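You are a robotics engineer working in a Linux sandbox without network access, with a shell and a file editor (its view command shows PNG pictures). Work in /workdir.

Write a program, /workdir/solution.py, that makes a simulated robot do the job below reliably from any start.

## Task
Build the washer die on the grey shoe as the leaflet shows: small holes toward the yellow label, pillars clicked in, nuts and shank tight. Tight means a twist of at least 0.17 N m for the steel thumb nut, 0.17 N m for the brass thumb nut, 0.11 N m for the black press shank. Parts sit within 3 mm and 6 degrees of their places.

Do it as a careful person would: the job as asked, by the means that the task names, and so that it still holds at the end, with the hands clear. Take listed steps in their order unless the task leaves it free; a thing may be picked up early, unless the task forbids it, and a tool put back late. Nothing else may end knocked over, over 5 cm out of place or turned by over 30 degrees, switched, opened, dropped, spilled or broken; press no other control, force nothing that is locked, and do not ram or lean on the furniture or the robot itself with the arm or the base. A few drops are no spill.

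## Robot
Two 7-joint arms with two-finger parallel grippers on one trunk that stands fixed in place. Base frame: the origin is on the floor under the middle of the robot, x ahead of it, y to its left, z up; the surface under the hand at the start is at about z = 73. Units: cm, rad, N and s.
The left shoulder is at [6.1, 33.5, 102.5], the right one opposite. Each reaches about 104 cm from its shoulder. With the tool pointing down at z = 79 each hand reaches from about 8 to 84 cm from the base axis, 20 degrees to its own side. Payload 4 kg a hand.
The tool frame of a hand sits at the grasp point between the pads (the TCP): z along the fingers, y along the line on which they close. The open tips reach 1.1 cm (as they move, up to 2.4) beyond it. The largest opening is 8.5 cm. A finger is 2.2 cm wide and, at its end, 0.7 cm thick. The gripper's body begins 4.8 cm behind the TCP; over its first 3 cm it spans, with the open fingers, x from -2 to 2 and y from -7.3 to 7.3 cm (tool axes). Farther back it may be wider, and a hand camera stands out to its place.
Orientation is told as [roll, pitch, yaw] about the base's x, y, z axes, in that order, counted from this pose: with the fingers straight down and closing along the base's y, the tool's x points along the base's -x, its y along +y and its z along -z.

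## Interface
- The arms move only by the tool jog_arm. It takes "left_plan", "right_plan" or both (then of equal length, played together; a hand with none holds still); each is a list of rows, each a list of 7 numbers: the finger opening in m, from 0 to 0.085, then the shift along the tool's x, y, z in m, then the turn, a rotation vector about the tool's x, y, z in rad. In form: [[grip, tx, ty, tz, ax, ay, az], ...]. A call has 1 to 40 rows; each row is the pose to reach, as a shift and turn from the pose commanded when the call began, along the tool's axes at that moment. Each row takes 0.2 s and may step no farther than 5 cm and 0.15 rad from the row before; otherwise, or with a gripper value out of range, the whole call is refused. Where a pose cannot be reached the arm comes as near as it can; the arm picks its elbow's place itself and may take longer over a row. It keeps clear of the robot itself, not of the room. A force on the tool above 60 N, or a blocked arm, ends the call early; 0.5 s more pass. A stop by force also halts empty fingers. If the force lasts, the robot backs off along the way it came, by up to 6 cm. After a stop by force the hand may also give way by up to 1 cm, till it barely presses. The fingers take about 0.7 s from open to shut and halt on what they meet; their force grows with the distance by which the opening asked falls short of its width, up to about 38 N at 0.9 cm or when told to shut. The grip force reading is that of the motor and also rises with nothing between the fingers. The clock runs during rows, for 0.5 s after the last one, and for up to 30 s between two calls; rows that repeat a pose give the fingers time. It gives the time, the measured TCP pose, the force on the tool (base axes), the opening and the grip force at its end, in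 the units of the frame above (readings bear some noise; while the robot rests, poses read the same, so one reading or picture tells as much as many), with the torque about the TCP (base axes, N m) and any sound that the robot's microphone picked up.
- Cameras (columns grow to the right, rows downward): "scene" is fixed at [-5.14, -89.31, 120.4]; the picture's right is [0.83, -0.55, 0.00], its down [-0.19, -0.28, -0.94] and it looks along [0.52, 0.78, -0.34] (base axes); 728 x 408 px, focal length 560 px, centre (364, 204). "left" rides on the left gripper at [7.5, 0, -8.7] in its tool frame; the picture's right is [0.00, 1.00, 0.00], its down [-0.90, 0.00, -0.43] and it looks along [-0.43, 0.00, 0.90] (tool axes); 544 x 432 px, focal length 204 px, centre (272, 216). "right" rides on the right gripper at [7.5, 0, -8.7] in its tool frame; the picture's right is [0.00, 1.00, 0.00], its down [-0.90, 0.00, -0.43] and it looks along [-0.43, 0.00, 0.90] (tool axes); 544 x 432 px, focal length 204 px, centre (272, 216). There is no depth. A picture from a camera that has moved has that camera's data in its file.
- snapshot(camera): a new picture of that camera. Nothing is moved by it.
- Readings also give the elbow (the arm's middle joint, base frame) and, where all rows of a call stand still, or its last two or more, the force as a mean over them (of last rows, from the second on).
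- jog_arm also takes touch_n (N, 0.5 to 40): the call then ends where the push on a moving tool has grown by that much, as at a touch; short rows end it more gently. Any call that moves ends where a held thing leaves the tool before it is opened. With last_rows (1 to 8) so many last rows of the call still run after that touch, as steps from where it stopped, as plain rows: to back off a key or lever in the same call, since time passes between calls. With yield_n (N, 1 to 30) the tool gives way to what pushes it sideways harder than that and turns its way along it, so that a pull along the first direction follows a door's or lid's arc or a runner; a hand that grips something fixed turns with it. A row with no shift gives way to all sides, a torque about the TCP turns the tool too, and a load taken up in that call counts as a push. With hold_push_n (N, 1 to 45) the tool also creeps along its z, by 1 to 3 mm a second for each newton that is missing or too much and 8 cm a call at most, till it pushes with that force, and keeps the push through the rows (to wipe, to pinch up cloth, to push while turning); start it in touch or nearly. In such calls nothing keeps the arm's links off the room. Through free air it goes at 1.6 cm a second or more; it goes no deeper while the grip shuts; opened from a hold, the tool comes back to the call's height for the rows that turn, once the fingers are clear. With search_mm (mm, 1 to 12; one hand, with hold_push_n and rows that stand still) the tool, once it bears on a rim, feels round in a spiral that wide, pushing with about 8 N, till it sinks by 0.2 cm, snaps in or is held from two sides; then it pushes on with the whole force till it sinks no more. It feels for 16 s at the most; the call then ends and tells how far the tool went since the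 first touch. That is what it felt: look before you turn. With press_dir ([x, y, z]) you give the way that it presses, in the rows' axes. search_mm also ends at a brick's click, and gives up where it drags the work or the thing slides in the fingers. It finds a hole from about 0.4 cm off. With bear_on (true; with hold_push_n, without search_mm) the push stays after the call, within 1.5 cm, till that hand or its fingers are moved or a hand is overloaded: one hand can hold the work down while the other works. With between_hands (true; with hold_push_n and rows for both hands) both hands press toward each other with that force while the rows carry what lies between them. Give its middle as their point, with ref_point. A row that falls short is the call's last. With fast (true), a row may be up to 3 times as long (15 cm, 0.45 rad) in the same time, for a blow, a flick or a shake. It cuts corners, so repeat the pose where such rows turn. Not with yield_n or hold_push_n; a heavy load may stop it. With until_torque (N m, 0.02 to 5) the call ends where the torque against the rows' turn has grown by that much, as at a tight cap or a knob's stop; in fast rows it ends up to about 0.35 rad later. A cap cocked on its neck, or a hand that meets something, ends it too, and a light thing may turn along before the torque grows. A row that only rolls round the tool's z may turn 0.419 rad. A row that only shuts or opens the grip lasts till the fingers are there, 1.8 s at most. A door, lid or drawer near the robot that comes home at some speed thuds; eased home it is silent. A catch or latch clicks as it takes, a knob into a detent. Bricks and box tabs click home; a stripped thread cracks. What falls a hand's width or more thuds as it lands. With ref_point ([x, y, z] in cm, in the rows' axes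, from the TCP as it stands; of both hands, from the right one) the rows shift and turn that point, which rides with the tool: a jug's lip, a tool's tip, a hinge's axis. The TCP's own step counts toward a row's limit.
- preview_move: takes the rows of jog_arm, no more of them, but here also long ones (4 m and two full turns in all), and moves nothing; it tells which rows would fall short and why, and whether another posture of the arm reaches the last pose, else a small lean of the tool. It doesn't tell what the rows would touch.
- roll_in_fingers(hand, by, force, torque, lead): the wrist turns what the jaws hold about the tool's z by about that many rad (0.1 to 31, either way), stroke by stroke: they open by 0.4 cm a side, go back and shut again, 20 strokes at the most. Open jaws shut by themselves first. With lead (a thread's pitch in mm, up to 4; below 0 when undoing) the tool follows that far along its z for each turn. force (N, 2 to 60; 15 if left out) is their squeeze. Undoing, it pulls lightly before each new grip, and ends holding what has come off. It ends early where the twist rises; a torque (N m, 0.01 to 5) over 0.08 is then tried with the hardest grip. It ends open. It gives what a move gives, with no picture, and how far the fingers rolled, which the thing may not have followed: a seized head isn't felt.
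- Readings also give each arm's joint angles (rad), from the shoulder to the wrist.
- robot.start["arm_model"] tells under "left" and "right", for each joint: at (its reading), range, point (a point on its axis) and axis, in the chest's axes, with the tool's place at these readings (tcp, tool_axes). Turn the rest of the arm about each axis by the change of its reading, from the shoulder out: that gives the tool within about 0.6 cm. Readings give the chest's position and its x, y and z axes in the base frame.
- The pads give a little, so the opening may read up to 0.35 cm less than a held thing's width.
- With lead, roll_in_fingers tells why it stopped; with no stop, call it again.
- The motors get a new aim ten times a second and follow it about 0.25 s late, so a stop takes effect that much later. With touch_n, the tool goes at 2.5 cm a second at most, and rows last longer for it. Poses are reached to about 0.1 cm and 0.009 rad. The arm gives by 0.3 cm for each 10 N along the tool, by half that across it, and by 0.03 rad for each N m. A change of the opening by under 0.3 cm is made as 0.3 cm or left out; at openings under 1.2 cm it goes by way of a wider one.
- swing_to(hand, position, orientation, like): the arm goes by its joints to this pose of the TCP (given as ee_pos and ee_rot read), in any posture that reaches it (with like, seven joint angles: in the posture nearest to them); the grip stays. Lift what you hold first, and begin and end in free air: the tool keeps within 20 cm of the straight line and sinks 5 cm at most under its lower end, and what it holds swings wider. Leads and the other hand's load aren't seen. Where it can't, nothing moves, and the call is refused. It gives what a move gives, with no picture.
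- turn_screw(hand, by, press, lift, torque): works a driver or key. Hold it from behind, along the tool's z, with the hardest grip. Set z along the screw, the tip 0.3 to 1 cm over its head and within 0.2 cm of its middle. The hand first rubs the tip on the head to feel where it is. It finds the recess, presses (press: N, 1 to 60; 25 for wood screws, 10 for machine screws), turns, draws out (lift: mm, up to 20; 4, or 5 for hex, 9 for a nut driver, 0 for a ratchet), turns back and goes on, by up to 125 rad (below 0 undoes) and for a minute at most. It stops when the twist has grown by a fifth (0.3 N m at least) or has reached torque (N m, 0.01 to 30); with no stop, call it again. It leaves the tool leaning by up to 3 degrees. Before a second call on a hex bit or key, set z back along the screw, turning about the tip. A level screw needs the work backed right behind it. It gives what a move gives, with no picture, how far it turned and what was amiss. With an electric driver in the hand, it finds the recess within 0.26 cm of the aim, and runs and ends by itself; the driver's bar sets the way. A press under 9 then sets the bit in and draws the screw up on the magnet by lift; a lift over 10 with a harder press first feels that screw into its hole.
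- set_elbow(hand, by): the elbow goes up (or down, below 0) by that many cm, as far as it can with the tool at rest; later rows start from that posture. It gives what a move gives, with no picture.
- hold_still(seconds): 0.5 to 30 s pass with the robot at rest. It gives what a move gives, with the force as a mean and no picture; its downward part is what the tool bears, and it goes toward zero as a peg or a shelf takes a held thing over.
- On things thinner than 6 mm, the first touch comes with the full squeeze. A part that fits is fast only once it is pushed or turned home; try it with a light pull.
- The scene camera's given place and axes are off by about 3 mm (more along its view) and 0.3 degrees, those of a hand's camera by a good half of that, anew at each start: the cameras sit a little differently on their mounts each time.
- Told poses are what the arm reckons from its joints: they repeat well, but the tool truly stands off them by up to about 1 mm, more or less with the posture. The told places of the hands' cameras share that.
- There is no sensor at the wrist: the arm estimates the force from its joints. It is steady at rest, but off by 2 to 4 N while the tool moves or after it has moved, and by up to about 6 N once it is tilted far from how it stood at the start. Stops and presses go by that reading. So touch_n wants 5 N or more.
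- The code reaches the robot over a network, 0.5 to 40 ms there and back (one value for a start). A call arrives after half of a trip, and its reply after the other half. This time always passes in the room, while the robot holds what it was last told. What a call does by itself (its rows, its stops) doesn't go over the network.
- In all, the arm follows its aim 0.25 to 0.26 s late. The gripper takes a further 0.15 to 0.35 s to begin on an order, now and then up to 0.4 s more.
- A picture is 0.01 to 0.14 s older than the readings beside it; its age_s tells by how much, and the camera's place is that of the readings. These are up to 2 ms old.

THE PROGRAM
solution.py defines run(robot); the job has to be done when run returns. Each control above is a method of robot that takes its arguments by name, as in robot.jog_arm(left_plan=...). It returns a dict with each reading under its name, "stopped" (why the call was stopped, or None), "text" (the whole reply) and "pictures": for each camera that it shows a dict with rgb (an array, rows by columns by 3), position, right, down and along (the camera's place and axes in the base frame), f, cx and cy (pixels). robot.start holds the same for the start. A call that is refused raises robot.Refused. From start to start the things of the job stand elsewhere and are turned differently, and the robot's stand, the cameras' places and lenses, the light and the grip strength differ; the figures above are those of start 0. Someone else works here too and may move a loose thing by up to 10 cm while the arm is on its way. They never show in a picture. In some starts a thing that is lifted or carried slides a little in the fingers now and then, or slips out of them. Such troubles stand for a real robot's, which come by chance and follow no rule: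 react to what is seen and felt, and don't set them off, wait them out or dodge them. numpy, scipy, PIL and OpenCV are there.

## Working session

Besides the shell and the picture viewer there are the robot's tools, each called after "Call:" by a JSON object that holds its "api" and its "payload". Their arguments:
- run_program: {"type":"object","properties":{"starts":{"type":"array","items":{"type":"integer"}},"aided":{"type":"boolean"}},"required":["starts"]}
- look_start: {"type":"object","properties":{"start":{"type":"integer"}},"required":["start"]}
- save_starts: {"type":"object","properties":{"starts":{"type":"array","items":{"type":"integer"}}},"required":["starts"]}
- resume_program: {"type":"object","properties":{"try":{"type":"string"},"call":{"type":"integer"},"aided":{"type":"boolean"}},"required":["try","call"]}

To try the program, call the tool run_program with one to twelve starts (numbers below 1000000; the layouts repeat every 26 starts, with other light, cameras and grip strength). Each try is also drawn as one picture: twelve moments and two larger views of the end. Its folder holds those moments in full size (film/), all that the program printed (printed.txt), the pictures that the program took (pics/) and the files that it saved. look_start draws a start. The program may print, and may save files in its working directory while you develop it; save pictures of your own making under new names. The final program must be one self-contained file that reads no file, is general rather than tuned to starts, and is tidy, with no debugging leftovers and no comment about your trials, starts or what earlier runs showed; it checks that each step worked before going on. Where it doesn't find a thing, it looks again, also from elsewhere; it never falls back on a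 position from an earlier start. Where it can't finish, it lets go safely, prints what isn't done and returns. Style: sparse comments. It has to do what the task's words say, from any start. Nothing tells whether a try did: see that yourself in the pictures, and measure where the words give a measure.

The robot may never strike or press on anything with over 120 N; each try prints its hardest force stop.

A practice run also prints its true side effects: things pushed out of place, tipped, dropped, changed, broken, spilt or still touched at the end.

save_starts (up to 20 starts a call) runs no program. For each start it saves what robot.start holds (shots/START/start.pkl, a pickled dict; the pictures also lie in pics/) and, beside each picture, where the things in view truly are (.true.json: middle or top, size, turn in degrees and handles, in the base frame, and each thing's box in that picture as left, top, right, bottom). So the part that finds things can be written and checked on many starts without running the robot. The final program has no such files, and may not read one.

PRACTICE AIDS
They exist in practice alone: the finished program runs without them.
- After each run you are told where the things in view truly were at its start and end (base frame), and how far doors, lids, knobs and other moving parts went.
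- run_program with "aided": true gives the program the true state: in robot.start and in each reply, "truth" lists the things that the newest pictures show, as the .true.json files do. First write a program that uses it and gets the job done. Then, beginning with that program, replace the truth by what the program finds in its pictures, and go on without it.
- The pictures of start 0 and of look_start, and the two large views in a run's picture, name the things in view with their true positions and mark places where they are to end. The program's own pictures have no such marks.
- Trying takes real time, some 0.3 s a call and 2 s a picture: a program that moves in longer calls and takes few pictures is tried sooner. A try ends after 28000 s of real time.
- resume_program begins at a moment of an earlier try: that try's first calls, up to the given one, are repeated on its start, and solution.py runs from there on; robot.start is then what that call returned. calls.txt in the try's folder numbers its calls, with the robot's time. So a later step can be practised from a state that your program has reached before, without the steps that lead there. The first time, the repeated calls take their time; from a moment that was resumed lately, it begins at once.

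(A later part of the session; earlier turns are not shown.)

```bash
cd /workdir && cat src/a_head.py src/b_solid.py src/c_view.py src/d_arm.py
```

```text
"""Builds the washer die on the grey shoe.

Things are found by fitting the edges of solid models to hand-camera pictures.
Units are cm, rad and N, in the base frame unless a name says otherwise.
"""
import collections
import contextlib
import copy
import dataclasses
import functools
import itertools
import re

import cv2
import numpy as np
from scipy import ndimage
from scipy.spatial.transform import Rotation

PI = np.pi
UP = np.array([0.0, 0.0, 1.0])
TABLE = 73.0


def vec(*v):
    return np.array(v, float)


def unit(v):
    return v / (np.linalg.norm(v, axis=-1, keepdims=True) + 1e-12)


def wrap(a):
    return (a + PI) % (2 * PI) - PI


def turn(v):
    return Rotation.from_rotvec(v).as_matrix()


def rot_z(a):
    c, s = np.cos(a), np.sin(a)
    return np.array([[c, -s, 0], [s, c, 0], [0, 0, 1.0]])


def rot_y(a):
    c, s = np.cos(a), np.sin(a)
    return np.array([[c, 0, s], [0, 1.0, 0], [-s, 0, c]])


# ---------------------------------------------------------------- solid models

class Solid:
    """Boxes (x0, x1, y0, y1, z0, z1) and upright rods less bores (x, y, r, z0, z1)."""

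    def __init__(self, boxes=(), rods=(), bores=(), pitch=0.25, outline=False, coiled=False):
        self.boxes = np.array(boxes, float).reshape(-1, 6)
        self.rods = np.array(rods, float).reshape(-1, 5)
        self.bores = np.array(bores, float).reshape(-1, 5)
        self.pitch, self.outline, self.coiled = pitch, outline, coiled
        points, tangents = [], []
        for x, y, r, z0, z1 in np.vstack([self.rods, self.bores]):
            a = np.linspace(0, 2 * PI, max(12, int(2 * PI * round(r, 1) / pitch)), endpoint=False)
            chamfer = z1 - z0 < 0.25
            for z in (z1 if z0 else z0,) if chamfer else (z0, z1):
                points.append(np.c_[x + r * np.cos(a), y + r * np.sin(a), z + 0 * a])
                tangents.append(np.c_[-np.sin(a), np.cos(a), 0 * a])
        for box in self.boxes.reshape(-1, 3, 2):
            for k in range(3):
                n = max(1, int(round(box[k, 1] - box[k, 0]) / (2 * pitch)))
                for u, v in itertools.product(box[k - 1], box[k - 2]):
                    p = np.zeros((n, 3))
                    p[:, k] = box[k, 0] + (np.arange(n) + 0.5) / n * (box[k, 1] - box[k, 0])
                    p[:, k - 1], p[:, k - 2] = u, v
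                    points.append(p)
                    tangents.append(np.tile(np.eye(3)[k], (n, 1)))
        self.points, self.tangents = np.vstack(points), np.vstack(tangents)
        self.middle = (self.points.min(0) + self.points.max(0)) / 2
        self.radius = np.linalg.norm(self.points - self.middle, axis=1).max()
        inner = np.random.default_rng(0).uniform(self.points.min(0), self.points.max(0), (600, 3))
        self.core = inner[np.argsort(self.distance(inner) > -0.1, kind='stable')[:60]]
        self.lumps = [np.array(list(itertools.product(box[:2], box[2:4], (z, min(z + 2.3, box[5])))))
                      for box in self.boxes for z in np.arange(box[4], box[5], 2.3)]
        ring = np.array([rot_z(a)[0] for a in np.arange(16) * PI / 8])
        self.lumps += [np.vstack([(x, y, z) + r * ring for z in (z0, z1)]) for x, y, r, z0, z1 in self.rods]

    def distance(self, p, hollow=True):
        """Signed distance of points from the surface."""
        def combine(*parts):
            outside = np.sqrt(sum(np.maximum(q, 0) ** 2 for q in parts))
            return outside + np.minimum(np.maximum.reduce(parts), 0)

        def rod(cx, cy, r, z0, z1):
            return combine(np.hypot(x - cx, y - cy) - r, np.maximum(z0 - z, z - z1))

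        x, y, z = p[..., 0], p[..., 1], p[..., 2]
        d = np.full(x.shape, 1e3)
        for x0, x1, y0, y1, z0, z1 in self.boxes:
            d = np.minimum(d, combine(np.maximum(x0 - x, x - x1), np.maximum(y0 - y, y - y1),
                                      np.maximum(z0 - z, z - z1)))
        for r in self.rods:
            d = np.minimum(d, rod(*r))
        if hollow:
            for cx, cy, r, z0, z1 in self.bores:
                d = np.maximum(d, -rod(cx, cy, r, z0 - 0.1, z1 + 0.1))
        return d

    def all_edges(self, eye):
        points, tangents = [self.points], [self.tangents]
        for x, y, r, z0, z1 in self.rods:
            d = np.hypot(eye[0] - x, eye[1] - y)
            a, b = np.arctan2(eye[1] - y, eye[0] - x), np.arccos(min(1.0, r / max(d, 1e-6)))
            slant = d / np.hypot(d, eye[2] - z1)
            n = int(round(z1 - z0, 1) * round(slant, 1) / self.pitch)
            z = z0 + (np.arange(n) + 0.5) / max(n, 1) * (z1 - z0)
            for t in (a - b, a + b):
                points.append(np.c_[x + r * np.cos(t) + 0 * z, y + r * np.sin(t) + 0 * z, z])
                tangents.append(np.tile(UP, (n, 1)))
        return np.vstack(points), np.vstack(tangents)

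    def hides(self, p, eye):
        steps = vec(0.12, 0.25, 0.45, 0.7, 1.0, 1.4, 1.9, 2.5, 3.2, 4.2)
        way = unit(eye - p)
        if self.distance(p).min() < 1:
            return self.distance(p[:, None] + way[:, None] * steps[:, None]).min(1) < -0.02
        for _ in range(12):
            gap = np.maximum(self.distance(p), 0)
            p = p + way * np.minimum(gap, 20)[:, None]
        return gap < 0.1

    def edges(self, eye):
        """Points and tangents of the edges that are seen from a place in the model's frame."""
        p, t = self.all_edges(eye)
        if self.outline:
            line = p[:, None] + unit(eye - p)[:, None] * vec(-2, -1, -0.4, 0.4, 1, 2)[:, None]
            seen = self.distance(line, False).min(1) > -0.04
        else:
            seen = ~self.hides(p, eye)
        return p[seen], t[seen]


# ---------------------------------------------------------------- pictures

EDGE_FLOOR = 2.8


def edge_directions(image, floor):
    """Per pixel the doubled angle of the colour gradient, as a vector that saturates at length 1."""
    gx, gy = (cv2.Sobel(image, cv2.CV_32F, *d, scale=0.125) for d in ((1, 0), (0, 1)))
    mean = np.full((1, 3), 1 / 3, np.float32)
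    xx, yy, xy = (cv2.transform(g, mean) for g in (gx * gx, gy * gy, gx * gy))
    total = xx + yy + np.float32(floor ** 2)
    return cv2.merge([(xx - yy) / total, 2 * xy / total])


class View:
    """A picture with its camera; mount holds the camera's corrections (shift, turn)."""

    def __init__(self, picture, mount, blind=None):
        self.rgb = np.asarray(picture['rgb'])
        self.told_eye = np.array(picture['position'], float)
        axes = np.array([picture[k] for k in ('right', 'down', 'along')], float).T
        self.told_axes = Rotation.from_matrix(axes).as_matrix()
        self.f = picture['f']
        self.centre = vec(picture['cx'], picture['cy']) - 0.5
        self.mount = mount
        self.usable = np.zeros(self.rgb.shape[:2], np.uint8)
        self.usable[3:-3, 3:-3] = 1
        if blind is not None:
            self.usable[blind] = 0
        self.image = cv2.GaussianBlur(self.rgb.astype(np.float32), (0, 0), 0.6)
        pixels = self.image[4:240:8, 4::8].reshape(-1, 3) + 4
        colourful = pixels.max(1) / pixels.min(1)
        self.grey = np.median(pixels[colourful <= np.percentile(colourful, 70)], axis=0)
        self.known = np.zeros_like(self.usable)
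        self.layers = {}
        self.update()

    def layer(self, coiled=False):
        """The picture and its edge directions; for coils, its yellowness with the gaps closed."""
        if coiled not in self.layers:
            image = self.image
            if coiled:
                g, b = (self.image[..., k] / self.grey[k] for k in (1, 2))
                yellow = cv2.morphologyEx(200 * (g - b) / (g + b + 0.6), cv2.MORPH_CLOSE,
                                          cv2.getStructuringElement(cv2.MORPH_ELLIPSE, (7, 7)))
                image = cv2.merge([cv2.GaussianBlur(yellow, (0, 0), 1)] * 3)
            self.layers[coiled] = image, edge_directions(image, EDGE_FLOOR)
        return self.layers[coiled]

    def update(self):
        self.eye = self.told_eye + self.told_axes @ self.mount[:3]
        self.axes = self.told_axes @ turn(self.mount[3:])

    def project(self, p):
        c = (p - self.eye) @ self.axes
        return self.centre + self.f * c[..., :2] / np.maximum(c[..., 2:], 0.5)

    def shows(self, p):
        return sample(self.usable, self.project(p), cv2.INTER_NEAREST) > 0

    def edge_offsets(self, p, t, reach, coiled=False):
        """Looks across model edges: image normals, offsets to the picture's edges, strengths."""
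        uv = self.project(p)
        along = unit(self.project(p + 0.02 * t) - uv)
        normal = np.c_[-along[:, 1], along[:, 0]]
        s = np.arange(-reach - 1, reach + 1.01, 0.5)
        line = uv[:, None] + normal[:, None] * s[:, None]
        image = self.layer(coiled)[0]
        colours = sum(sample(image, line + k * along[:, None]) for k in (-1.0, 0.0, 1.0)) / 3
        slope = np.sqrt(((colours[:, 2:] - colours[:, :-2]) ** 2).mean(-1))
        s, mid = s[2:-2], slope[:, 1:-1]
        peak = (mid >= slope[:, :-2]) & (mid > slope[:, 2:])
        worth = peak * mid / (mid + 12) * np.exp(-0.5 * (s / (0.7 * reach)) ** 2)
        k = worth.argmax(1)
        rows = np.arange(len(p))
        a, b, c = slope[rows, k], slope[rows, k + 1], slope[rows, k + 2]
        offset = s[k] + 0.25 * np.clip((a - c) / (a - 2 * b + c - 1e-6), -1, 1)
        return normal, offset, peak[rows, k] * b * b / (b * b + 25)


def sample(image, uv, mode=cv2.INTER_LINEAR):
    flat = np.ascontiguousarray(uv, np.float32).reshape(-1, 2)
    n = len(flat)
    padded = np.zeros((n // 1024 + 1, 1024, 2), np.float32)
    padded.reshape(-1, 2)[:n] = flat
    out = cv2.remap(image, padded, None, mode)
    return out.reshape((-1,) + image.shape[2:])[:n].reshape(uv.shape[:-1] + image.shape[2:])


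# ---------------------------------------------------------------- arms

DOWN = np.diag([-1.0, 1.0, -1.0])
CAMERA = vec(7.5, 0, -8.7)
OPEN = 8.5


def tool_axes(yaw, lean=0.0):
    """Fingers down, leaning toward the heading yaw by lean; the camera trails the heading."""
    return rot_z(yaw) @ rot_y(-lean) @ DOWN


def tip_length(width):
    return float(np.interp(width, [0, 1.2, 2.4, 4, 5.4, 7, 8.5], [2.4, 2.43, 2.38, 2.25, 2.01, 1.62, 1.08]))


class Kinematics:
    def __init__(self, start, side):
        model = start['arm_model'][side]
        chest, axes = np.array(start['chest position'], float), np.array(start['chest axes'], float).T
        self.at, self.range = np.array(model['at']), np.array(model['range'])
        self.points = np.array(model['point']) @ axes.T + chest
        self.axes = unit(np.array(model['axis']) @ axes.T)
        self.tcp = axes @ np.array(model['tcp']) + chest
        self.tool = Rotation.from_matrix(axes @ np.array(model['tool_axes']).T).as_matrix()
        self.sign = 1 if side == 'left' else -1
        tcp, self.upright_tool, points, axes = self.forward(np.zeros(7))
        self.senses = np.sign(axes.sum(1))
        self.shoulder = vec(*points[0, :2], points[1, 2])
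        self.upper, self.fore, self.wrist = np.diff([*points[[1, 3, 5], 2], tcp[2]])

    def forward(self, q):
        R, t, points, axes = np.eye(3), np.zeros(3), [], []
        for r, p, a in zip(turn(self.axes * (q - self.at)[:, None]), self.points, self.axes):
            points.append(R @ p + t)
            axes.append(R @ a)
            t, R = t + R @ (p - r @ p), R @ r
        return R @ self.tcp + t, R @ self.tool, np.array(points), np.array(axes)

    def polish(self, q, p, R):
        for _ in range(4):
            tcp, tool, points, axes = self.forward(q)
            J = np.vstack([np.cross(axes, tcp - points).T / 30, axes.T])
            error = np.r_[(p - tcp) / 30, Rotation.from_matrix(R @ tool.T).as_rotvec()]
            q = q + J.T @ np.linalg.solve(J @ J.T + 1e-4 * np.eye(6), error)
        return q

    def within(self, q):
        return bool(np.all((q > self.range[:, 0] + 0.05) & (q < self.range[:, 1] - 0.05)))

    def reaches(self, p, R):
        return 30 < np.linalg.norm(p - self.wrist * R[:, 2] - self.shoulder) < 71.3

    def posture(self, p, R, near=None):
        """The most comfortable joint angles for a pose and their cost; None if out of reach."""
        line = p - self.wrist * R[:, 2] - self.shoulder
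        d = np.linalg.norm(line)
        if not self.reaches(p, R):
            return None, np.inf
        line = line / d
        foot = (self.upper ** 2 - self.fore ** 2 + d * d) / (2 * d)
        up = unit(UP - line * line[2])
        out = np.cross(up, line) * self.sign
        best = None, np.inf
        for swivel in (0.4, 0.1, 0.7, 1.0, -0.2, 1.3):
            elbow = foot * line + np.sqrt(self.upper ** 2 - foot ** 2) * (np.cos(swivel) * up + np.sin(swivel) * out)
            angles, frame = [], np.eye(3)
            for link in (elbow, d * line - elbow, R[:, 2]):
                x, y, z = unit(link) @ frame
                angles += [np.arctan2(y, x), np.arccos(np.clip(z, -1, 1))]
                frame = frame @ rot_z(angles[-2]) @ rot_y(angles[-1])
            rest = frame.T @ R @ self.upright_tool.T
            angles = np.array(angles + [np.arctan2(rest[1, 0], rest[0, 0])])
            for flip in (0, 1):
                q = wrap((angles + flip * vec(0, 0, 0, 0, PI, -2 * angles[5], PI)) * self.senses)
                room = np.minimum(q - self.range[:, 0], self.range[:, 1] - q)
                if room.min() < 0.12 or abs(q[5]) < 0.25 or q[1] < 0.12 or elbow[2] < -5:
                    continue
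                cost = (swivel - 0.4) ** 2 + (np.maximum(0.5 - room, 0) ** 2).sum() * 6
                cost += max(0, d - 68) * 0.15 + max(0, abs(q[4]) - 1.6) + max(0, 0.5 - abs(q[5]))
                if near is not None:
                    cost += 0.05 * np.abs(q - near).sum()
                if cost < best[1]:
                    best = q, cost
            if best[1] < 0.05:
                break
        return best


class Trouble(Exception):
    """A step went wrong in a way that a new attempt may mend."""


class Lost(Trouble):
    """A part is not where it was thought to be."""

    def __init__(self, why, kind, near):
        super().__init__(f'the {kind.name} {why}')
        self.kind, self.near = kind, near


class Stuck(Exception):
    """The job cannot go on."""


class Arm:
    """One arm. aim and aim_axes follow the commanded pose, pos and axes the measured one."""

    GIVE = 0.085  # cm for each N

    def __init__(self, robot, side):
        self.robot, self.side = robot, side
        self.kin = Kinematics(robot.start, side)
        self.mount = np.zeros(6)
        self.grip, self.load, self.clicks = OPEN, None, 0
        self.read(robot.start)
        self.aim, self.aim_axes = self.pos.copy(), self.axes.copy()

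    def read(self, reply):
        def get(key):
            return np.array(reply[f'{self.side}_{key}'], float)
        self.pos, self.joints, self.width = get('ee_pos'), get('joint angles'), float(get('width'))
        self.axes = Rotation.from_euler('xyz', get('ee_rot')).as_matrix() @ DOWN
        self.stopped, self.text = reply['stopped'], reply['text']
        self.extra = get('force'), get('ft_torque'), float(get('finger_force')), reply['time']  #DBG

    def call(self, name, p, R, **args):
        """Makes a call that is meant to end at a pose."""
        before = self.pos
        try:
            self.read(getattr(self.robot, name)(**args))
        except self.robot.Refused as refusal:
            log('refused', refusal)  #DBG
            raise Trouble(f'the {self.side} arm cannot go there: {refusal}') from None
        trace(self, name, args)  #DBG
        self.clicks += 'snap' in self.text or 'click' in self.text
        way = unit(p - self.aim)
        self.aim, self.aim_axes = p, R
        if self.stopped:
            self.aim = p + way * ((self.pos - p) @ way)
            self.catch_up(0.4)
        if self.load and self.width < self.load.width - 0.6:
            kind, self.load = self.load.kind, None
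            raise Lost('slipped out', kind, (before + self.pos) / 2)

    def catch_up(self, slack=0.2):
        """In free air the measured pose tells where the commanded one is."""
        self.aim = np.where(np.abs(self.pos - self.aim) > slack, self.pos, self.aim)
        if np.abs(self.axes - self.aim_axes).max() > 0.03:
            self.aim_axes = self.axes

    def follow(self, poses, **options):
        """Runs one row for each pose; True if nothing stopped it."""
        rows = [[self.grip / 100, *((p - self.aim) @ self.aim_axes / 100).tolist(),
                 *Rotation.from_matrix(self.aim_axes.T @ R).as_rotvec().tolist()] for p, R in poses]
        self.call('jog_arm', *poses[-1], **{self.side + '_plan': rows}, **options)
        return not self.stopped

    def move(self, p=None, R=None, grip=None, step=2.0, rest=0, **options):
        p = self.aim if p is None else np.array(p, float)
        R = self.aim_axes if R is None else R
        self.grip = self.grip if grip is None else float(np.clip(grip, 0, OPEN))
        shift, spin = p - self.aim, Rotation.from_matrix(R @ self.aim_axes.T).as_rotvec()
        n = int(min(40 - rest, np.ceil(max(np.linalg.norm(shift) / step, np.linalg.norm(spin) / 0.1, 0.1))))
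        shares = [k / n for k in range(1, n + 1)] + [1] * rest
        return self.follow([(self.aim + s * shift, turn(s * spin) @ self.aim_axes) for s in shares], **options)

    def lift(self, by, step=2.0):
        self.move(vec(*self.aim[:2], self.pos[2] + by), step=step)
        self.catch_up()

    def lower(self, z, step=0.25, force=6):
        """Goes down to a height; False if it meets something, felt twice at the same place."""
        last = None
        for _ in range(5):
            if self.move(vec(*self.aim[:2], z), step=step, touch_n=force) or self.pos[2] < z + 0.08:
                return True
            if last is not None and self.pos[2] > last - 0.15:
                break
            last = self.pos[2]
        return False

    def ease(self):
        """Stops pushing on whatever holds the tool off its aim."""
        off = self.pos - self.aim
        if np.abs(off).max() > 0.13:
            self.move(self.pos - np.clip(off, -0.06, 0.06), step=0.3)

    def fingers(self, width):
        self.move(grip=width, rest=1)

    def swing(self, p, R, q, splits=2):
        """Goes by the joints; a long or refused way is taken in halves."""
        if not splits or np.abs(q - self.joints).max() < 2.6:
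            try:
                rpy = Rotation.from_matrix(R @ DOWN).as_euler('xyz')
                self.call('swing_to', p, R, hand=self.side, position=p.tolist(), orientation=rpy.tolist(),
                          like=q.tolist())
            except Trouble as trouble:
                if not splits or isinstance(trouble, Lost):
                    raise
            else:
                self.catch_up(0.3)
                if np.linalg.norm(self.pos - p) > 1.0:
                    raise Trouble(f'the {self.side} arm was stopped on its way')
                return
        half = (self.joints + q) / 2
        self.swing(*self.kin.forward(half)[:2], half, splits - 1)
        self.swing(p, R, q, splits - 1)

    def legs(self, p0, q0, p1, R1, q1, depth=3):
        """Splits a swing into as many legs as keep the tool near the straight line."""
        tcp, tool = self.kin.forward((q0 + q1) / 2)[:2]
        middle = (p0 + p1) / 2
        off = tcp - middle
        if depth == 0 or (-0.8 < off[2] < 3 and np.linalg.norm(off) < 6):
            return [(p1, R1, q1)]
        q = self.kin.polish((q0 + q1) / 2, middle, tool)
        if np.linalg.norm(self.kin.forward(q)[0] - middle) > 0.3 or not self.kin.within(q):
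            return [(p1, R1, q1)]
        return self.legs(p0, q0, middle, tool, q, depth - 1) + self.legs(middle, q, p1, R1, q1, depth - 1)

    def press(self, force, more=0.0):
        """Presses down with a force, and then by so many N more; ends just off the work."""
        self.move(rest=7, hold_push_n=force, press_dir=(-UP @ self.aim_axes).tolist())
        self.aim = vec(*self.aim[:2], self.pos[2] - self.GIVE * force)
        if more:
            self.move(self.aim - UP * self.GIVE * more, step=0.15, rest=3)
        self.lift(1.0, 1.0)

    def roll(self, by, **options):
        """Turns what is between the fingers; gives how far they rolled."""
        self.call('roll_in_fingers', self.aim, self.aim_axes, hand=self.side, by=by, **options)
        self.grip, self.aim, self.aim_axes = self.width, self.pos, self.axes
        told = re.search(r'fingers rolled: (-?[\d.]+)', self.text)
        return abs(float(told.group(1))) if told else 0.0

    def look(self):
        reply = self.robot.snapshot(camera=self.side)
        picture = reply['pictures'][self.side]
        rows, columns = np.indices(np.shape(picture['rgb'])[:2])
        fingers = (rows > 240) & (np.abs(columns - picture['cx']) > 8 * self.width - 1)
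        view = View(picture, self.mount, fingers | (rows > 345))
        note_view(self, view, reply)  #DBG
        return view
```

```bash
cd /workdir && cat src/e_kinds.py src/f_fit.py src/g_find.py
```

```text
# ---------------------------------------------------------------- the things

class Kind:
    """hold: height over the foot at which the finger tips take the part; slant: how far the hand may lean in fitting it."""

    def __init__(self, name, solid, colour, count=1, hold=0.2, slant=0.0, two_ended=False):
        self.name, self.solid, self.colour, self.count = name, solid, colour, count
        self.hold, self.slant, self.two_ended = hold, slant, two_ended
        self.round = len(solid.boxes) == 0
        self.side_solid = Solid(rods=solid.rods, pitch=0.2, outline=True) if self.round else solid
        self.height = solid.rods[:, 4].max() if self.round else solid.boxes[0, 5]


def turned(*steps, bore=0):
    """A turned part from (radius, top) steps."""
    tops = [0] + [top for _, top in steps]
    rods = [(0, 0, r, z0, z1) for (r, z1), z0 in zip(steps, tops)]
    return Solid(rods=rods, bores=[(0, 0, bore, 0, tops[-1])] if bore else (), pitch=0.2)


def plate(length, thick, holes, rods=()):
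    return Solid([(-length / 2, length / 2, -2.7, 2.7, 0, thick)], rods, [(*h, 0, thick) for h in holes])


def pair(x, *rest):
    return [(x, 0, *rest), (-x, 0, *rest)]


# Ranges of lightness, yellowness and redness.
COLOURS = {'grey': ((-0.65, 2), (-0.25, 0.22), (-0.08, 0.1)), 'black': ((-4, -0.45), (-0.25, 0.25), (-0.08, 0.1)),
           'brass': ((-2, 2), (0.35, 2), (-0.06, 0.12)), 'yellow': ((-2, 2), (0.6, 2), (-0.5, -0.1)),
           'gold': ((-2, 2), (0.35, 2), (-0.2, 0.15)),
           'red': ((-2, 2), (0, 2), (0.4, 2)), 'green': ((-2, 2), (-0.25, 0.4), (-1, -0.25)),
           'blue': ((-2, 2), (-2, -0.35), (-0.4, 0.1)), 'any': ((-9, 9),) * 3}
STUD_X, PILLAR_X, LARGE_Y, SMALL_Y = 4.0, 8.0, 0.9, -1.4
RACK_Y, RACK_FLOOR, RACK_TOP = 8.82, 0.9, 2.7

SHOE = Kind('shoe', Solid([(-10.5, 10.5, -4.5, 4.5, 0, 2.2), (10.5, 12.85, -1.15, 1.15, 0, 0.5),
                           (-12.85, -10.5, -1.15, 1.15, 0, 0.5)],
                          pair(STUD_X, 0.39, 2.2, 5.2) + pair(11.7, 0.45, 0.5, 1.0),
                          pair(PILLAR_X, 0.85, 0.6, 2.2)), 'grey')
BOARD = Kind('board', Solid([(-13.5, 13.5, -11, 11, 0, 0.9), (-12.15, 12.15, 7.06, 10.58, 0.9, RACK_TOP)],
                            [(x, 2.55, 0.73, 0.9, RACK_TOP) for x in (-10, -4)],
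                            [(x, RACK_Y, r, 0.9, RACK_TOP) for x, r in
                             ((-10.5, 0.85), (-5.5, 0.85), (-0.5, 0.62), (4.5, 0.93), (10, 0.62))], 0.35), 'any')
LEAFLET = Kind('leaflet', Solid([(0, 0.15, -21.1, 21.1, 0, 29.7)], pitch=0.5), 'any')
LEAFLET_LEAN = 0.48
LEAFLET.solid.lumps.append(np.array(list(itertools.product((13, 19.5), (-21.1, 21.1), (0, 24)))) @ rot_y(LEAFLET_LEAN))
DIE = Kind('die plate', plate(10.4, 1.2, pair(STUD_X, 0.44) + [(0, LARGE_Y, 1.28), (0, SMALL_Y, 0.85)]), 'grey')
STRIPPER = Kind('stripper plate',
                plate(10.4, 1.0, pair(STUD_X, 0.44) + [(0, LARGE_Y, 0.98), (0, SMALL_Y, 0.49)]), 'blue')
SPACER = Kind('spacer plate',
              plate(10.4, 0.8, pair(STUD_X, 0.44) + [(0, LARGE_Y, 1.3), (0, -1.46, 0.85)]), 'green', hold=0.16)
HOLDER = Kind('punch plate', plate(20, 1.2, pair(PILLAR_X, 1.19) + [(0, LARGE_Y, 0.93), (0, SMALL_Y, 0.63)],
                                   pair(STUD_X, 0.39, 1.2, 4.2)), 'grey')
TOP = Kind('top plate', plate(20, 1.2, pair(PILLAR_X, 1.19) + pair(STUD_X, 0.44) + [(0, 0, 0.62)]), 'red')
LARGE_RING = Kind('large die ring', turned((1.25, 1.2), bore=0.89), 'black', 1, 0.55, two_ended=True)
SMALL_RING = Kind('small die ring', turned((0.8, 1.2), bore=0.4), 'black', 1, 0.55, two_ended=True)
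STEEL_NUT = Kind('steel thumb nut', turned((1.2, 1.4), bore=0.44), 'grey', 2, 0.45, two_ended=True)
BRASS_NUT = Kind('brass thumb nut', turned((1.2, 1.4), bore=0.44), 'gold', 2, 0.5, two_ended=True)
PILLAR = Kind('guide pillar', turned((0.6, 0.2), (0.8, 9.8), (0.6, 10)), 'any', 2, 6.5, 0.8, True)
SPRING = Kind('die spring', turned((1.27, 4.0), bore=0.92), 'yellow', 2, 2.1, 0.55, True)
SPRING.side_solid = Solid(rods=[(0, 0, 1.22, 0.1, 3.9)], pitch=0.2, outline=True, coiled=True)
BUSH = Kind('guide bush', turned((1.48, 0.6), (1.14, 3.93), bore=0.85), 'brass', 2, 1.6, 0.55)
LARGE_PUNCH = Kind('large punch', turned((0.9, 4.1), (1.2, 4.87)), 'grey', 1, 3.9, 0.3)
SMALL_PUNCH = Kind('small punch', turned((0.4, 2.0), (0.6, 4.1), (0.75, 4.87)), 'grey', 1, 3.9, 0.8)
SHANK = Kind('press shank', turned((0.52, 0.92), (1.2, 5.05)), 'black', 1, 3.0)

PLATES = (DIE, STRIPPER, SPACER, HOLDER, TOP)
ROUNDS = (LARGE_RING, SMALL_RING, STEEL_NUT, BRASS_NUT, SPRING, BUSH, LARGE_PUNCH, SMALL_PUNCH, SHANK, PILLAR)


class Thing:
    """A kind at a pose: R holds its axes as columns, t is the middle of its foot."""

    def __init__(self, kind, R, t):
        self.kind, self.R, self.t = kind, np.array(R), np.array(t, float)
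        self.solid = kind.solid if abs(R[2, 2]) > 0.7 else kind.side_solid
        self.score, self.fitted = 0.0, False

    def world(self, p):
        return p @ self.R.T + self.t

    def local(self, p):
        return (p - self.t) @ self.R

    def distance(self, p, hollow=True):
        return self.solid.distance(self.local(p), hollow)

    def copy(self, kind=None):
        return Thing(kind or self.kind, self.R, self.t)

    def spun(self, angle):
        return Thing(self.kind, self.R @ rot_z(angle), self.t)

    def reversed(self):
        return Thing(self.kind, self.R @ rot_y(PI), self.world(UP * self.kind.height))

    def righted(self, share):
        """The thing with that share of its tilt taken away."""
        R = turn(unit(np.cross(self.R[:, 2], UP)) * self.tilt * share) @ self.R
        return Thing(self.kind, R, self.middle - R @ self.solid.middle)

    def carried(self, before, after):
        """The thing as it goes along when another one moves from before to after."""
        return Thing(self.kind, after.R @ before.R.T @ self.R, after.world(before.local(self.t)))

    @property
    def middle(self):
        return self.world(self.solid.middle)

    @property
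    def yaw(self):
        return np.arctan2(self.R[1, 0], self.R[0, 0])

    @property
    def tilt(self):
        return np.arccos(np.clip(self.R[2, 2], -1, 1))

    @property
    def level(self):
        return abs(self.R[2, 2]) > 0.998

    def __repr__(self):  #DBG
        return f'<{self.kind.name} {self.middle.round(2)} tilt {np.degrees(self.tilt):.0f} yaw {np.degrees(self.yaw):.1f} s {self.score:.2f}>'  #DBG


# ---------------------------------------------------------------- fitting

def nearest_views(views, p, count):
    seeing = [v for v in views if v.shows(p[None])[0]]
    return sorted(seeing, key=lambda v: np.linalg.norm(v.eye - p))[:count]


def seen_edges(thing, view, others=()):
    p, t = thing.solid.edges(thing.local(view.eye))
    p, t = thing.world(p), t @ thing.R.T
    keep = view.shows(p)
    way = unit(view.eye - thing.middle)
    for other in others:
        off = other.middle - thing.middle
        apart = np.linalg.norm(off - way * max(0, off @ way))
        if other is not thing and keep.any() and apart < thing.solid.radius + other.solid.radius:
            keep[keep] = ~other.solid.hides(other.local(p[keep]), other.local(view.eye))
    return p[keep], t[keep]


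def edge_rows(view, p, t, reach, coiled=False):
    """Per edge point: the change of its picture offset per cm of shift, the offset, the weight."""
    normal, offset, strength = view.edge_offsets(p, t, reach, coiled)
    c = (p - view.eye) @ view.axes
    rate = np.c_[normal, -(normal * c[:, :2]).sum(1) / c[:, 2]] * view.f / c[:, 2:]
    return rate @ view.axes.T, offset, strength


def robust_step(J, r, w, prior, moved, scale):
    step = np.zeros(J.shape[1])
    for _ in range(4):
        weights = w / (1 + ((r - J @ step) / scale) ** 2)
        step = np.linalg.solve(J.T @ (J * weights[:, None]) + np.diag(prior ** -2.0),
                               J.T @ (weights * r) - moved / prior ** 2)
    return step


def fit(thing, views, others=(), reaches=(3, 2, 1.5), shift=(1, 1, 0), spin=(0, 0, 1), frame=np.eye(3)):
    """Moves the thing onto the pictures' edges; shift and spin say how freely, in frame's axes."""
    prior, moved = np.r_[shift, spin] + 1e-5, np.zeros(6)
    for reach in reaches:
        middle, rows = thing.middle, []
        for view in views:
            p, t = seen_edges(thing, view, others)
            if len(p) > 3:
                rate, offset, strength = edge_rows(view, p, t, reach, thing.solid.coiled)
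                rows.append(np.c_[rate @ frame, np.cross(p - middle, rate) @ frame, offset, strength])
        if not rows:
            break
        rows = np.vstack(rows)
        step = robust_step(rows[:, :6], rows[:, 6], rows[:, 7], prior, moved, 0.3 * reach)
        moved += step
        thing.R = turn(frame @ step[3:]) @ thing.R
        thing.t = middle + frame @ step[:3] - thing.R @ thing.solid.middle
    return thing


def edge_match(view, p, t, coiled=False):
    """Per point: its place in the picture, its direction there, and from -1 to 1 how an edge runs along."""
    uv = view.project(p)
    d = view.project(p + 0.02 * t) - uv
    x, y = unit(d).T
    field = sample(view.layer(coiled)[1], uv)
    return uv, d, field[:, 0] * (y * y - x * x) - field[:, 1] * 2 * x * y


def agreement(thing, views, others=()):
    """From 0 to 1: how much of the thing's outline, on all its sides, lies on the pictures' edges."""
    total, count = np.zeros(4), np.zeros(4)
    heading = np.arctan2(thing.R[1, 2], thing.R[0, 2]) if thing.kind.round and thing.tilt % PI > 1 else thing.yaw
    for view in views:
        p, t = seen_edges(thing, view, others)
        if len(p) > 3:
            uv, d, match = edge_match(view, p, t, thing.solid.coiled)
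            known = sample(view.known, uv, cv2.INTER_NEAREST)
            x, y, _ = (np.cross(t, unit(p - view.eye)) @ rot_z(heading)).T
            out = (p - thing.middle) @ rot_z(heading)
            side = np.where(abs(x) > abs(y), out[:, 0] > 0, 2 + (out[:, 1] > 0))
            length = np.hypot(*d.T)
            total += np.bincount(side, match * length * (1 - known), 4)
            count += np.bincount(side, length * (1 - 0.7 * known), 4)
    if not count.any():
        return 0.0
    mean = total.sum() / count.sum()
    spare = 0.05 * count.sum()
    return 0.6 * mean + 0.4 * ((total + spare * mean) / (count + spare)).min()


def tint(points, views):
    """Lightness, yellowness and redness at these points, as logarithms over the pictures' grey."""
    seen = [np.log((sample(v.image, v.project(points[v.shows(points)])) + 4) / v.grey) for v in views]
    r, g, b = np.vstack(seen + [np.zeros((1, 3))]).T
    yellow = (r + g) / 2 - b
    return np.median([(r + g + b) / 3, yellow, r - g - 0.36 * yellow], axis=1)


def likeness(thing, views, others=()):
    low, high = np.array(COLOURS[thing.kind.colour]).T
    seen = tint(thing.world(thing.solid.core), views)
    off = (seen - np.clip(seen, low, high)) / (0.4, 0.2, 0.06)
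    return agreement(thing, views, others) * np.exp(-0.5 * off @ off)


def calibrate(things, views, mounts):
    """Fits the cameras' mounts together with things that lie flat on the table."""
    n = 3 * len(things)
    prior = np.r_[np.ones(n), np.tile([0.25, 0.25, 0.3, 0.004, 0.004, 0.004], len(mounts))]
    for reach in (8, 8, 6, 5, 4, 3, 2.5, 2, 1.5):
        blocks = []
        for view, (i, thing) in itertools.product(views, enumerate(things)):
            if np.linalg.norm(view.eye - thing.middle) > 40:
                continue
            p, t = seen_edges(thing, view)
            if len(p) < 10:
                continue
            rate, offset, strength = edge_rows(view, p, t, reach)
            block = np.zeros((len(p), len(prior) + 2))
            block[:, 3 * i:3 * i + 3] = np.c_[rate[:, :2], np.cross(p - thing.t, rate)[:, 2]]
            k = n + 6 * [m is view.mount for m in mounts].index(True)
            block[:, k:k + 6] = -np.c_[rate @ view.told_axes, np.cross(p - view.eye, rate) @ view.axes]
            block[:, -2:] = np.c_[offset, strength * 0.2]
            blocks.append(block)
        rows = np.vstack(blocks)
        step = robust_step(rows[:, :-2], rows[:, -2], rows[:, -1], prior, np.r_[np.zeros(n), np.ravel(mounts)],
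                           0.3 * reach)
        for thing, (x, y, a) in zip(things, step[:n].reshape(-1, 3)):
            thing.t, thing.R = thing.t + (x, y, 0), rot_z(a) @ thing.R
        for mount, change in zip(mounts, step[n:].reshape(-1, 6)):
            mount += change
        for view in views:
            view.update()


# ---------------------------------------------------------------- finding

CELL = 0.125
PLANE_STEP = 0.9


class Relief:
    """The height of the given things over the table, on a grid."""

    LOW = vec(5, -85)

    def __init__(self, things):
        grid = np.full((1360, 880), TABLE, np.float32)
        lumps = [thing.world(lump) for thing in things for lump in thing.solid.lumps]
        for p in sorted(lumps, key=lambda p: p[:, 2].max()):
            outline = cv2.convexHull(np.round((p[:, :2] - self.LOW) / CELL * 16).astype(np.int32))
            cv2.fillConvexPoly(grid, outline, max(TABLE, p[:, 2].max()), shift=4)
        self.grids = {0: grid}

    def at(self, p, margin=0.0):
        """The greatest height within the margin of each point."""
        n = int(round(margin / CELL))
        if n not in self.grids:
            self.grids[n] = cv2.dilate(self.grids[0], cv2.getStructuringElement(cv2.MORPH_ELLIPSE, (2 * n + 1,) * 2))
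        i = np.clip(np.round((p[..., :2] - self.LOW) / CELL).astype(int), 0, (879, 1359))
        return self.grids[n][i[..., 1], i[..., 0]]


class Plan:
    """The pictures' edges, laid together on level planes over a rectangle of the table."""

    def __init__(self, views, low, high):
        self.views, self.low = views, np.array(low, float)
        self.size = np.ceil((np.array(high) - low) / CELL / 2).astype(int) * 2
        self.places = self.low + CELL * np.stack(np.meshgrid(*map(np.arange, self.size)), -1)
        self.explain([])

    def explain(self, things):
        """Leaves out the edges of things that are known, and the room that they take."""
        self.planes = {}
        for view in self.views:
            view.known[:] = 0
            for thing in things:
                if np.linalg.norm(view.eye - thing.middle) < 45 + thing.solid.radius:
                    p, t = seen_edges(thing, view)
                    ends = view.project(p[:, None] + t[:, None] * vec(-1, 1)[:, None] * thing.solid.pitch * 0.8)
                    cv2.polylines(view.known, list(np.round(ends).astype(np.int32)), False, 1, 2)
        self.relief = Relief([t for t in things if not t.kind.round and t.kind is not LEAFLET])
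        self.ground = self.relief.at(self.places)
        self.free = Relief(things).at(self.places) < self.ground + 0.3

    def plane(self, level, coiled):
        """The edge directions on the plane that many steps over the table."""
        if (level, coiled) not in self.planes:
            z = TABLE + 0.35 + level * PLANE_STEP
            total = np.zeros((*self.size[::-1], 2), np.float32)
            weight = np.full(self.size[::-1], 0.03, np.float32)
            for v in self.views:
                h = v.eye[2] - z
                i0, i1 = (np.clip((v.eye[:2] + s * h - self.low) / CELL, 0, self.size).astype(int) for s in (-1, 1))
                if (i1 - i0).min() < 4:
                    continue
                corner = vec(*(self.low + i0 * CELL), z) - v.eye
                K = np.array([[v.f, 0, v.centre[0]], [0, v.f, v.centre[1]], [0, 0, 1]])
                H = K @ v.axes.T @ np.c_[[CELL, 0, 0], [0, CELL, 0], corner]
                image, mask = (cv2.warpPerspective(a, H, (i1 - i0).tolist(), flags=mode | cv2.WARP_INVERSE_MAP)
                               for a, mode in ((v.layer(coiled)[0], cv2.INTER_LINEAR),
                                               (v.usable * (2 - v.known), cv2.INTER_NEAREST)))
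                x, y = (corner[k] + np.arange(i1[k] - i0[k]) * CELL for k in (0, 1))
                w = np.outer(np.exp(-2.5 * (y / h) ** 2), np.exp(-2.5 * (x / h) ** 2)).astype(np.float32)
                window = np.s_[i0[1]:i1[1], i0[0]:i1[0]]
                field = edge_directions(image, EDGE_FLOOR * min(1.0, CELL * v.f / h))
                total[window] += field * (w * (mask == 2))[..., None]
                weight[window] += w * mask * np.float32(0.5)
            self.planes[level, coiled] = total / weight[..., None]
        return self.planes[level, coiled]

    def field(self, height, coiled):
        """The edge directions at a height over whatever is known to lie there."""
        levels = np.round((self.ground + height - TABLE - 0.35) / PLANE_STEP).astype(int)
        field = np.zeros((*levels.shape, 2), np.float32)
        for level in np.unique(levels[self.free]):
            here = self.free & (levels == level)
            field[here] = self.plane(level, coiled)[here]
        return field

    def matches(self, kind, attitudes, count):
        """The best places for a kind's outline as seen from above."""
        solid, up = Thing(kind, attitudes[0], UP).solid, attitudes[0][2]
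        scale = 1 if solid.radius < 2 or len(attitudes) == 1 else 2
        cell = CELL * scale
        heights = (solid.points - solid.middle) @ up
        level = heights.max() * abs(up[2]) if kind.round else heights.min() + kind.height * (kind is not LEAFLET)
        field = self.field(level - heights.min(), solid.coiled)
        field = cv2.split(cv2.resize(field, None, fx=1 / scale, fy=1 / scale, interpolation=cv2.INTER_AREA))
        points, tangents = solid.edges(solid.middle + 500 * up)
        near = np.abs((points - solid.middle) @ up - level) < (0.7 if abs(up[2]) < 0.5 else 0.25)
        points, tangents = points[near] - solid.middle, tangents[near]
        share = np.full(len(points), 1 / ((tangents @ attitudes[0].T)[:, :2] ** 2).sum())
        if solid.outline:
            # A straight edge that runs on past both ends is no such part.
            side, step = tangents[:, 2] > 0.5, UP * (kind.height + 0.5)
            points = np.vstack([points, points[side] + step, points[side] - step])
            tangents = np.vstack([tangents, tangents[side], tangents[side]])
            share = np.r_[share, -0.4 * share[side], -0.4 * share[side]]
        half = int(np.linalg.norm(points, axis=1).max() / cell) + 3
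        best = np.zeros(field[0].shape, np.float32)
        which = np.zeros(best.shape, int)
        for n, R in enumerate(attitudes):
            p, t = points @ R.T, tangents @ R.T
            weights = np.c_[t[:, 1] ** 2 - t[:, 0] ** 2, -2 * t[:, 0] * t[:, 1]] * share[:, None]
            kernel = np.zeros((2 * half + 1, 2 * half + 1, 2), np.float32)
            i = np.round(p[:, :2] / cell).astype(int) + half
            np.add.at(kernel, (i[:, 1], i[:, 0]), weights)
            kernel = cv2.split(cv2.GaussianBlur(kernel, (0, 0), 0.5))
            score = sum(cv2.filter2D(f, -1, k, borderType=cv2.BORDER_CONSTANT) for f, k in zip(field, kernel))
            which[score > best] = n
            best = np.maximum(best, score)
        ground = self.ground[::scale, ::scale]
        best *= self.free[::scale, ::scale]
        peaks = np.argwhere((best == ndimage.maximum_filter(best, int(2.0 / cell))) & (best > 0.08))
        found = []
        for j, i in sorted(peaks, key=lambda k: -best[k[0], k[1]])[:count]:
            R = attitudes[which[j, i]]
            middle = vec(*(self.low + (vec(i, j) + (scale - 1) / 4) * cell), ground[j, i] - heights.min())
            found.append(Thing(kind, R, middle - R @ solid.middle))
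        return found


def flat(step, span=PI):
    return [rot_z(a) for a in np.arange(0, span - 1e-6, np.radians(step))]


def lying(kind):
    return [R @ rot_y(PI / 2) for R in flat(12, PI if kind.two_ended else 2 * PI)]
```

```bash
cd /workdir && cat src/h_scene.py src/i_grasp.py
```

```text
def clash(thing, others):
    """Whether the thing would reach into the table or into another thing."""
    p = thing.world(thing.solid.core)
    near = [o for o in others if o is not thing and o.distance(thing.middle, False) < thing.solid.radius]
    return p[:, 2].min() < TABLE - 0.3 or any(
        (o.distance(p) < -0.15).mean() > 0.08 or (thing.distance(o.world(o.solid.core), False) < -0.1).mean() > 0.08
        for o in near)


def settle(thing, views, others, ground):
    """The best fit near this pose: flat on what is under it, or else tilted over an edge."""
    def rate(trial, penalty, *freedom):
        fit(trial, views, others, (4, 3, 2, 1.5), *freedom)
        trial.score = 0 if clash(trial, others) else likeness(trial, views, others) - penalty - unusual
        return trial

    views = nearest_views(views, thing.middle, 5)
    unusual = 0 if thing.tilt < 1 or thing.kind in (SHANK, SPRING) else 0.1
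    outline = thing.world(thing.solid.points)
    foot, under = outline[:, 2].min(), ground.at(outline, 0.25)
    under = np.where(under < foot + 1.5, under, foot)
    low, high = under.min(), under.max()
    trials = [rate(thing.copy(), 0)]
    if high - low > 0.3 and trials[0].score + clash(trials[0], others) > 0.1:
        other = thing.copy()
        other.t[2] += (high if high - foot > foot - low else low) - foot
        trials.append(rate(other, 0.03))
        axis = np.cross(unit(((under - under.mean()) @ (outline - thing.middle)) * (1, 1, 0)), UP)
        for angle in (0.3, 0.7) if thing.kind.height < 2 or not thing.level else ():
            tilted = thing.copy()
            tilted.R = turn(axis * min(angle, angle * 1.7 / thing.solid.radius)) @ thing.R
            tilted.t = thing.middle - tilted.R @ thing.solid.middle
            tilted.t[2] += low - tilted.world(thing.solid.points)[:, 2].min()
            rate(tilted, 0.06, (1, 1, 0.1), (0.05, 0.05, 0.2))
            if abs(tilted.tilt - thing.tilt) > 0.07:
                trials.append(tilted)
    return max(trials, key=lambda t: t.score)


def face_holes(thing, views, others):
    """A plate or its half-turned twin, whichever has its holes where the pictures do."""
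    views = nearest_views(views, thing.middle, 5)
    twin = fit(thing.spun(PI), views, others, (2, 1.5))
    twin.score = thing.score + likeness(twin, views, others) - likeness(thing, views, others)
    return twin if twin.score > thing.score else thing


class Scene:
    """What is known to be on the table."""

    def __init__(self):
        self.things = []
        self.shoe = self.board = None

    def of(self, kind):
        return [t for t in self.things if t.kind is kind]

    def missing(self, kinds=PLATES + ROUNDS):
        return [k for k in kinds if len(self.of(k)) < k.count]

    def loose(self):
        return [t for t in self.things if t.kind in PLATES + ROUNDS and not t.fitted]

    def others(self, *things):
        return [t for t in self.things if t not in things]

    def find_fixtures(self, plan, mounts):
        """Finds the shoe, the board and the leaflet, and with them the cameras' mounts."""
        def best(found, reaches=(6, 4, 3, 2)):
            for thing in found[:3]:
                views = nearest_views(plan.views, thing.world(thing.solid.middle * (1, 1, 0)), 8)
                fit(thing, views, reaches=reaches)
                singly = sorted(agreement(fit(thing.copy(), [v], reaches=(6, 4, 3, 2)), [v]) for v in views)
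                thing.score = sum(singly[-3:]) / 3
            return max((t for t in found[:3] if t.score > 0.28), key=lambda t: t.score, default=None)

        plan.explain([])
        self.shoe = best(plan.matches(SHOE, flat(3), 3))
        self.board = best(plan.matches(BOARD, flat(3, 2 * PI), 3))
        if self.shoe is None or self.board is None:
            return False
        self.things = [self.shoe, self.board]
        calibrate(self.things, plan.views, mounts)
        plan.explain([])
        leaning = [rot_z(a) @ rot_y(LEAFLET_LEAN) for a in np.radians(np.arange(-20, 21))]
        leaflet = best([t for t in plan.matches(LEAFLET, leaning, 60) if t.t[0] > self.shoe.t[0] + 8], (8, 5, 3, 2))
        self.things += [leaflet] if leaflet else []
        return self.face_label(plan.views)

    def face_label(self, views):
        """Turns the shoe's model so that the label is on its -y side."""
        yellow = []
        for side in (-1, 1):
            face = self.shoe.world(np.array([(x, 4.5 * side, z) for x in range(-4, 5) for z in (0.6, 1.1, 1.6)]))
            facing = [v for v in views if side * unit(self.shoe.local(v.eye) - (0, 4.5 * side, 1))[1] > 0.25]
            yellow.append(tint(face, nearest_views(facing, face[13], 4))[1])
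        if yellow[1] > yellow[0]:
            self.shoe.R = self.shoe.R @ rot_z(PI)
        return max(yellow) > 0.25

    def find(self, plan):
        """Adds the missing parts that the plan shows, the plain poses first; gives all candidates."""
        def candidates(kinds, attitudes, count):
            plan.explain(self.things)
            count = max(3, int(count * min(1.0, plan.size.prod() * CELL ** 2 / 4000)))
            return [settle(thing, plan.views, self.things, plan.relief)
                    for kind in self.missing(kinds) for group in attitudes(kind)
                    for thing in plan.matches(kind, group, count)]

        def odd(kind):
            return [lying(kind)] + ([] if kind.two_ended else [[rot_y(PI)]])

        found = []
        for x in (-10.5, -5.5) if self.missing([PILLAR]) else ():
            pillar = Thing(PILLAR, np.eye(3), self.board.world(vec(x, RACK_Y, RACK_FLOOR)))
            views = nearest_views(plan.views, pillar.middle, 5)
            pillar.score = likeness(fit(pillar, views, self.things, shift=(0.1, 0.1, 0)), views, self.things)
            self.accept([pillar], 0.3)
            found.append(pillar)
        if self.missing(PLATES):
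            found += [face_holes(t, plan.views, self.things) for t in candidates(PLATES, lambda kind: [flat(4)], 4)]
            self.accept(found, 0.4)
        if self.missing(ROUNDS):
            found += candidates(ROUNDS, lambda kind: [flat(360)], 14)
            self.accept(found, 0.5)
        if self.missing(ROUNDS):
            found += candidates(ROUNDS, odd, 6)
            self.accept(found, 0.3)
        for view in plan.views:
            view.known[:] = 0
        return found

    def accept(self, found, least):
        for thing in sorted(found, key=lambda t: -t.score):
            if thing.score > least and thing not in self.things and self.missing([thing.kind]):
                if not clash(thing, self.things):
                    self.things.append(thing)


# ---------------------------------------------------------------- grasps

SPINS = np.arange(24) * PI / 12
MOST_LEAN = 1.0


def box_points(box, pitch):
    sides = [np.linspace(a, b, int(np.ceil(abs(b - a) / pitch)) + 1) for a, b in np.reshape(box, (3, 2))]
    p = np.stack(np.meshgrid(*sides), -1).reshape(-1, 3)
    return p[((p == p.min(0)) | (p == p.max(0))).any(1)]


@functools.lru_cache(None)
def hand_points(width):
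    """Points on the fingers and on the rest of the hand, in the tool's frame."""
    y, tip = width / 2, tip_length(width)
    fingers = [(-1.1, 1.1, y, y + 0.7, tip - 0.6, tip), (-1.1, 1.1, y, y + 1.3, tip - 3.9, tip - 0.6)]
    body = [(-1.4, 1.4, y + 0.5, y + 3.1, tip - 5.5, tip - 3.9), (-1.9, 1.9, 0, y / 2 + 5, -7.8, -4.8),
            (-1.9, 1.9, 4, 7.1, -9.8, -6.3), (-3.8, 3.8, 0, 3.8, -14, -7.8), (6.3, 9.9, 0, 2.3, -12, -8.1),
            (-5.3, -3, 0, 2, -12, -8.5)]
    wrist = [(-4.7, 4.7, 0, 4.7, -36, -14), (4.7, 8, 0, 4.5, -20, -16)]
    halves = ([box_points(b, 0.35) for b in fingers],
              [box_points(b, 0.9) for b in body] + [box_points(b, 2.4) for b in wrist])
    return [np.vstack(half + [p * (1, -1, 1) for p in half]) for half in halves]


def room(p, R, widths, relief):
    """The margin that the hand keeps when it comes straight down to a pose; 0 if it would touch."""
    fingers, body = (np.vstack([hand_points(round(w, 1))[k] for w in widths]) @ R.T + p for k in (0, 1))
    kept = 0
    for margin in (0.12, 0.35, 0.7):
        if (fingers[:, 2] < relief.at(fingers, margin) + 0.1).any():
            break
        if (body[:, 2] < relief.at(body, margin + 0.4) + 0.4).any():
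            break
        kept = margin
    return kept


class Grasp:
    """The tool's pose in a part's frame, set by a point of the pads that lies on the part's axis."""

    def __init__(self, kind, slant, across, depth, height, cost, yaw=0.0):
        self.kind, self.slant, self.across, self.cost = kind, slant, across, cost
        self.R = tool_axes(yaw, slant)
        self.width, self.contact = 5.4, 1.0
        if kind.round:
            z = np.arange(0.025, kind.height, 0.05)
            x, _, down = (np.outer(z - height, UP) @ self.R + (across, 0, -depth)).T
            radii = sum(r * ((z >= z0) & (z < z1)) for _, _, r, z0, z1 in kind.solid.rods)
            on_pads = (np.abs(x) < 1.1) & (down < 0) & (down > -3.7)
            self.width = 2 * radii[(np.abs(x) < 1.2) & (down < 0.1)].max(initial=0.4)
            self.contact = 0.05 * (on_pads & (2 * radii > self.width - 0.01)).sum()
        self.t = UP * height - self.R @ vec(across, 0, tip_length(self.width) - depth)
        self.low = height - depth * np.cos(slant) - 1.1 * np.sin(abs(slant)) + across * np.sin(slant)

    def on(self, thing):
        return thing.world(self.t), thing.R @ self.R

    def part(self, p, R):
        """The part as it sits in a tool at this pose."""
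        axes = R @ self.R.T
        return Thing(self.kind, axes, p - axes @ self.t)


@functools.lru_cache(None)
def grasps(kind):
    """All ways to hold a kind, the best first."""
    found = []
    if not kind.round:
        for yaw, slant, across in itertools.product((0, PI), (0, 0.2, -0.2, 0.35, -0.35), (0, 1, -1, 2, -2)):
            height = kind.hold + (1.1 - across * np.sign(slant)) * np.sin(abs(slant))
            found.append(Grasp(kind, slant, across, 0, height, 5 * abs(slant) + abs(across), yaw))
            if not slant:
                found.append(Grasp(kind, 0, across, 0, kind.height - 0.48, 1.5 + abs(across), yaw))
        return sorted(found, key=lambda g: g.cost)
    for across, rise in itertools.product((0, 0.35, -0.35, 0.7, -0.7), (0, 0.3, -0.3, -1.0)):
        if 0.15 <= kind.hold + rise <= kind.height - 0.35:
            found.append(Grasp(kind, 0, across, 0, kind.hold + rise, 3 * abs(across) + 2 * abs(rise)))
    pads = [(0.5, 0.3), (0.3, 0.7), (0, 0.3), (-0.3, 0.25), (-0.7, 0.25)]
    for slant, sign in itertools.product((0.25, 0.5, 0.68, 0.85, 1.2, PI / 2, 2.4), (1, -1)):
        for n, (forward, depth) in enumerate(pads):
            heights = [kind.hold + depth * np.cos(slant) + (1.1 - forward) * np.sin(slant), 0.62 * kind.height]
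            for m, height in enumerate(heights if slant < 1 else [kind.height * (0.5 if slant < 2 else 0.35)]):
                cost = 0.5 + 2.5 * slant + 0.15 * n + 0.5 * m
                found.append(Grasp(kind, sign * slant, sign * forward, depth, height, cost))
    for grasp in found:
        grasp.cost += 1.5 * max(0, 0.8 - grasp.contact)
    return sorted((g for g in found if g.contact > 0.29), key=lambda g: g.cost)


def stances(thing):
    """The poses of a part that are the same to look at; in the first its y axis is level."""
    if not thing.kind.round:
        return [thing.spun(a) for a in ((0, PI) if thing.kind is TOP else (0,))]
    ends = [thing, thing.reversed()] if thing.kind.two_ended else [thing]
    ends = [t for t in ends if t.R[2, 2] > -0.5 or not t.kind.two_ended]
    return [t.spun(a + (np.arctan2(t.R[2, 1], t.R[2, 0]) if abs(t.R[2, 2]) < 0.999 else -t.yaw))
            for t in ends for a in SPINS]


def best_stance(arm, grasp, poses, relief, rise, play):
    """Of a part's poses the one at which the arm holds it best: cost, pose, room for the fingers."""
    best = np.inf, None, 0
    for pose in poses:
        p, R = grasp.on(pose)
        if R[2, 2] > -np.cos(MOST_LEAN) or abs(R[2, 1]) > 0.55:
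            continue
        if not (arm.kin.reaches(p, R) and arm.kin.reaches(p + UP * rise, R)):
            continue
        cost, gap = np.inf, 0
        for wider in play:
            margin = room(p, R, (grasp.width, min(OPEN, grasp.width + wider)), relief)
            if margin:
                cost, gap = min((cost, gap), (2.5 * (0.7 - margin) + 0.6 * (play[0] - wider) + 4 * abs(R[2, 1]), wider))
            if margin == 0.7:
                break
        if cost < best[0]:
            low, comfort = arm.kin.posture(p, R)
            high, more = arm.kin.posture(p + UP * rise, R, low)
            cost += 0.5 * (comfort + more)
            if cost < best[0] and np.abs(low - high).max() < 1.0:
                best = cost, pose, gap
    return best
```

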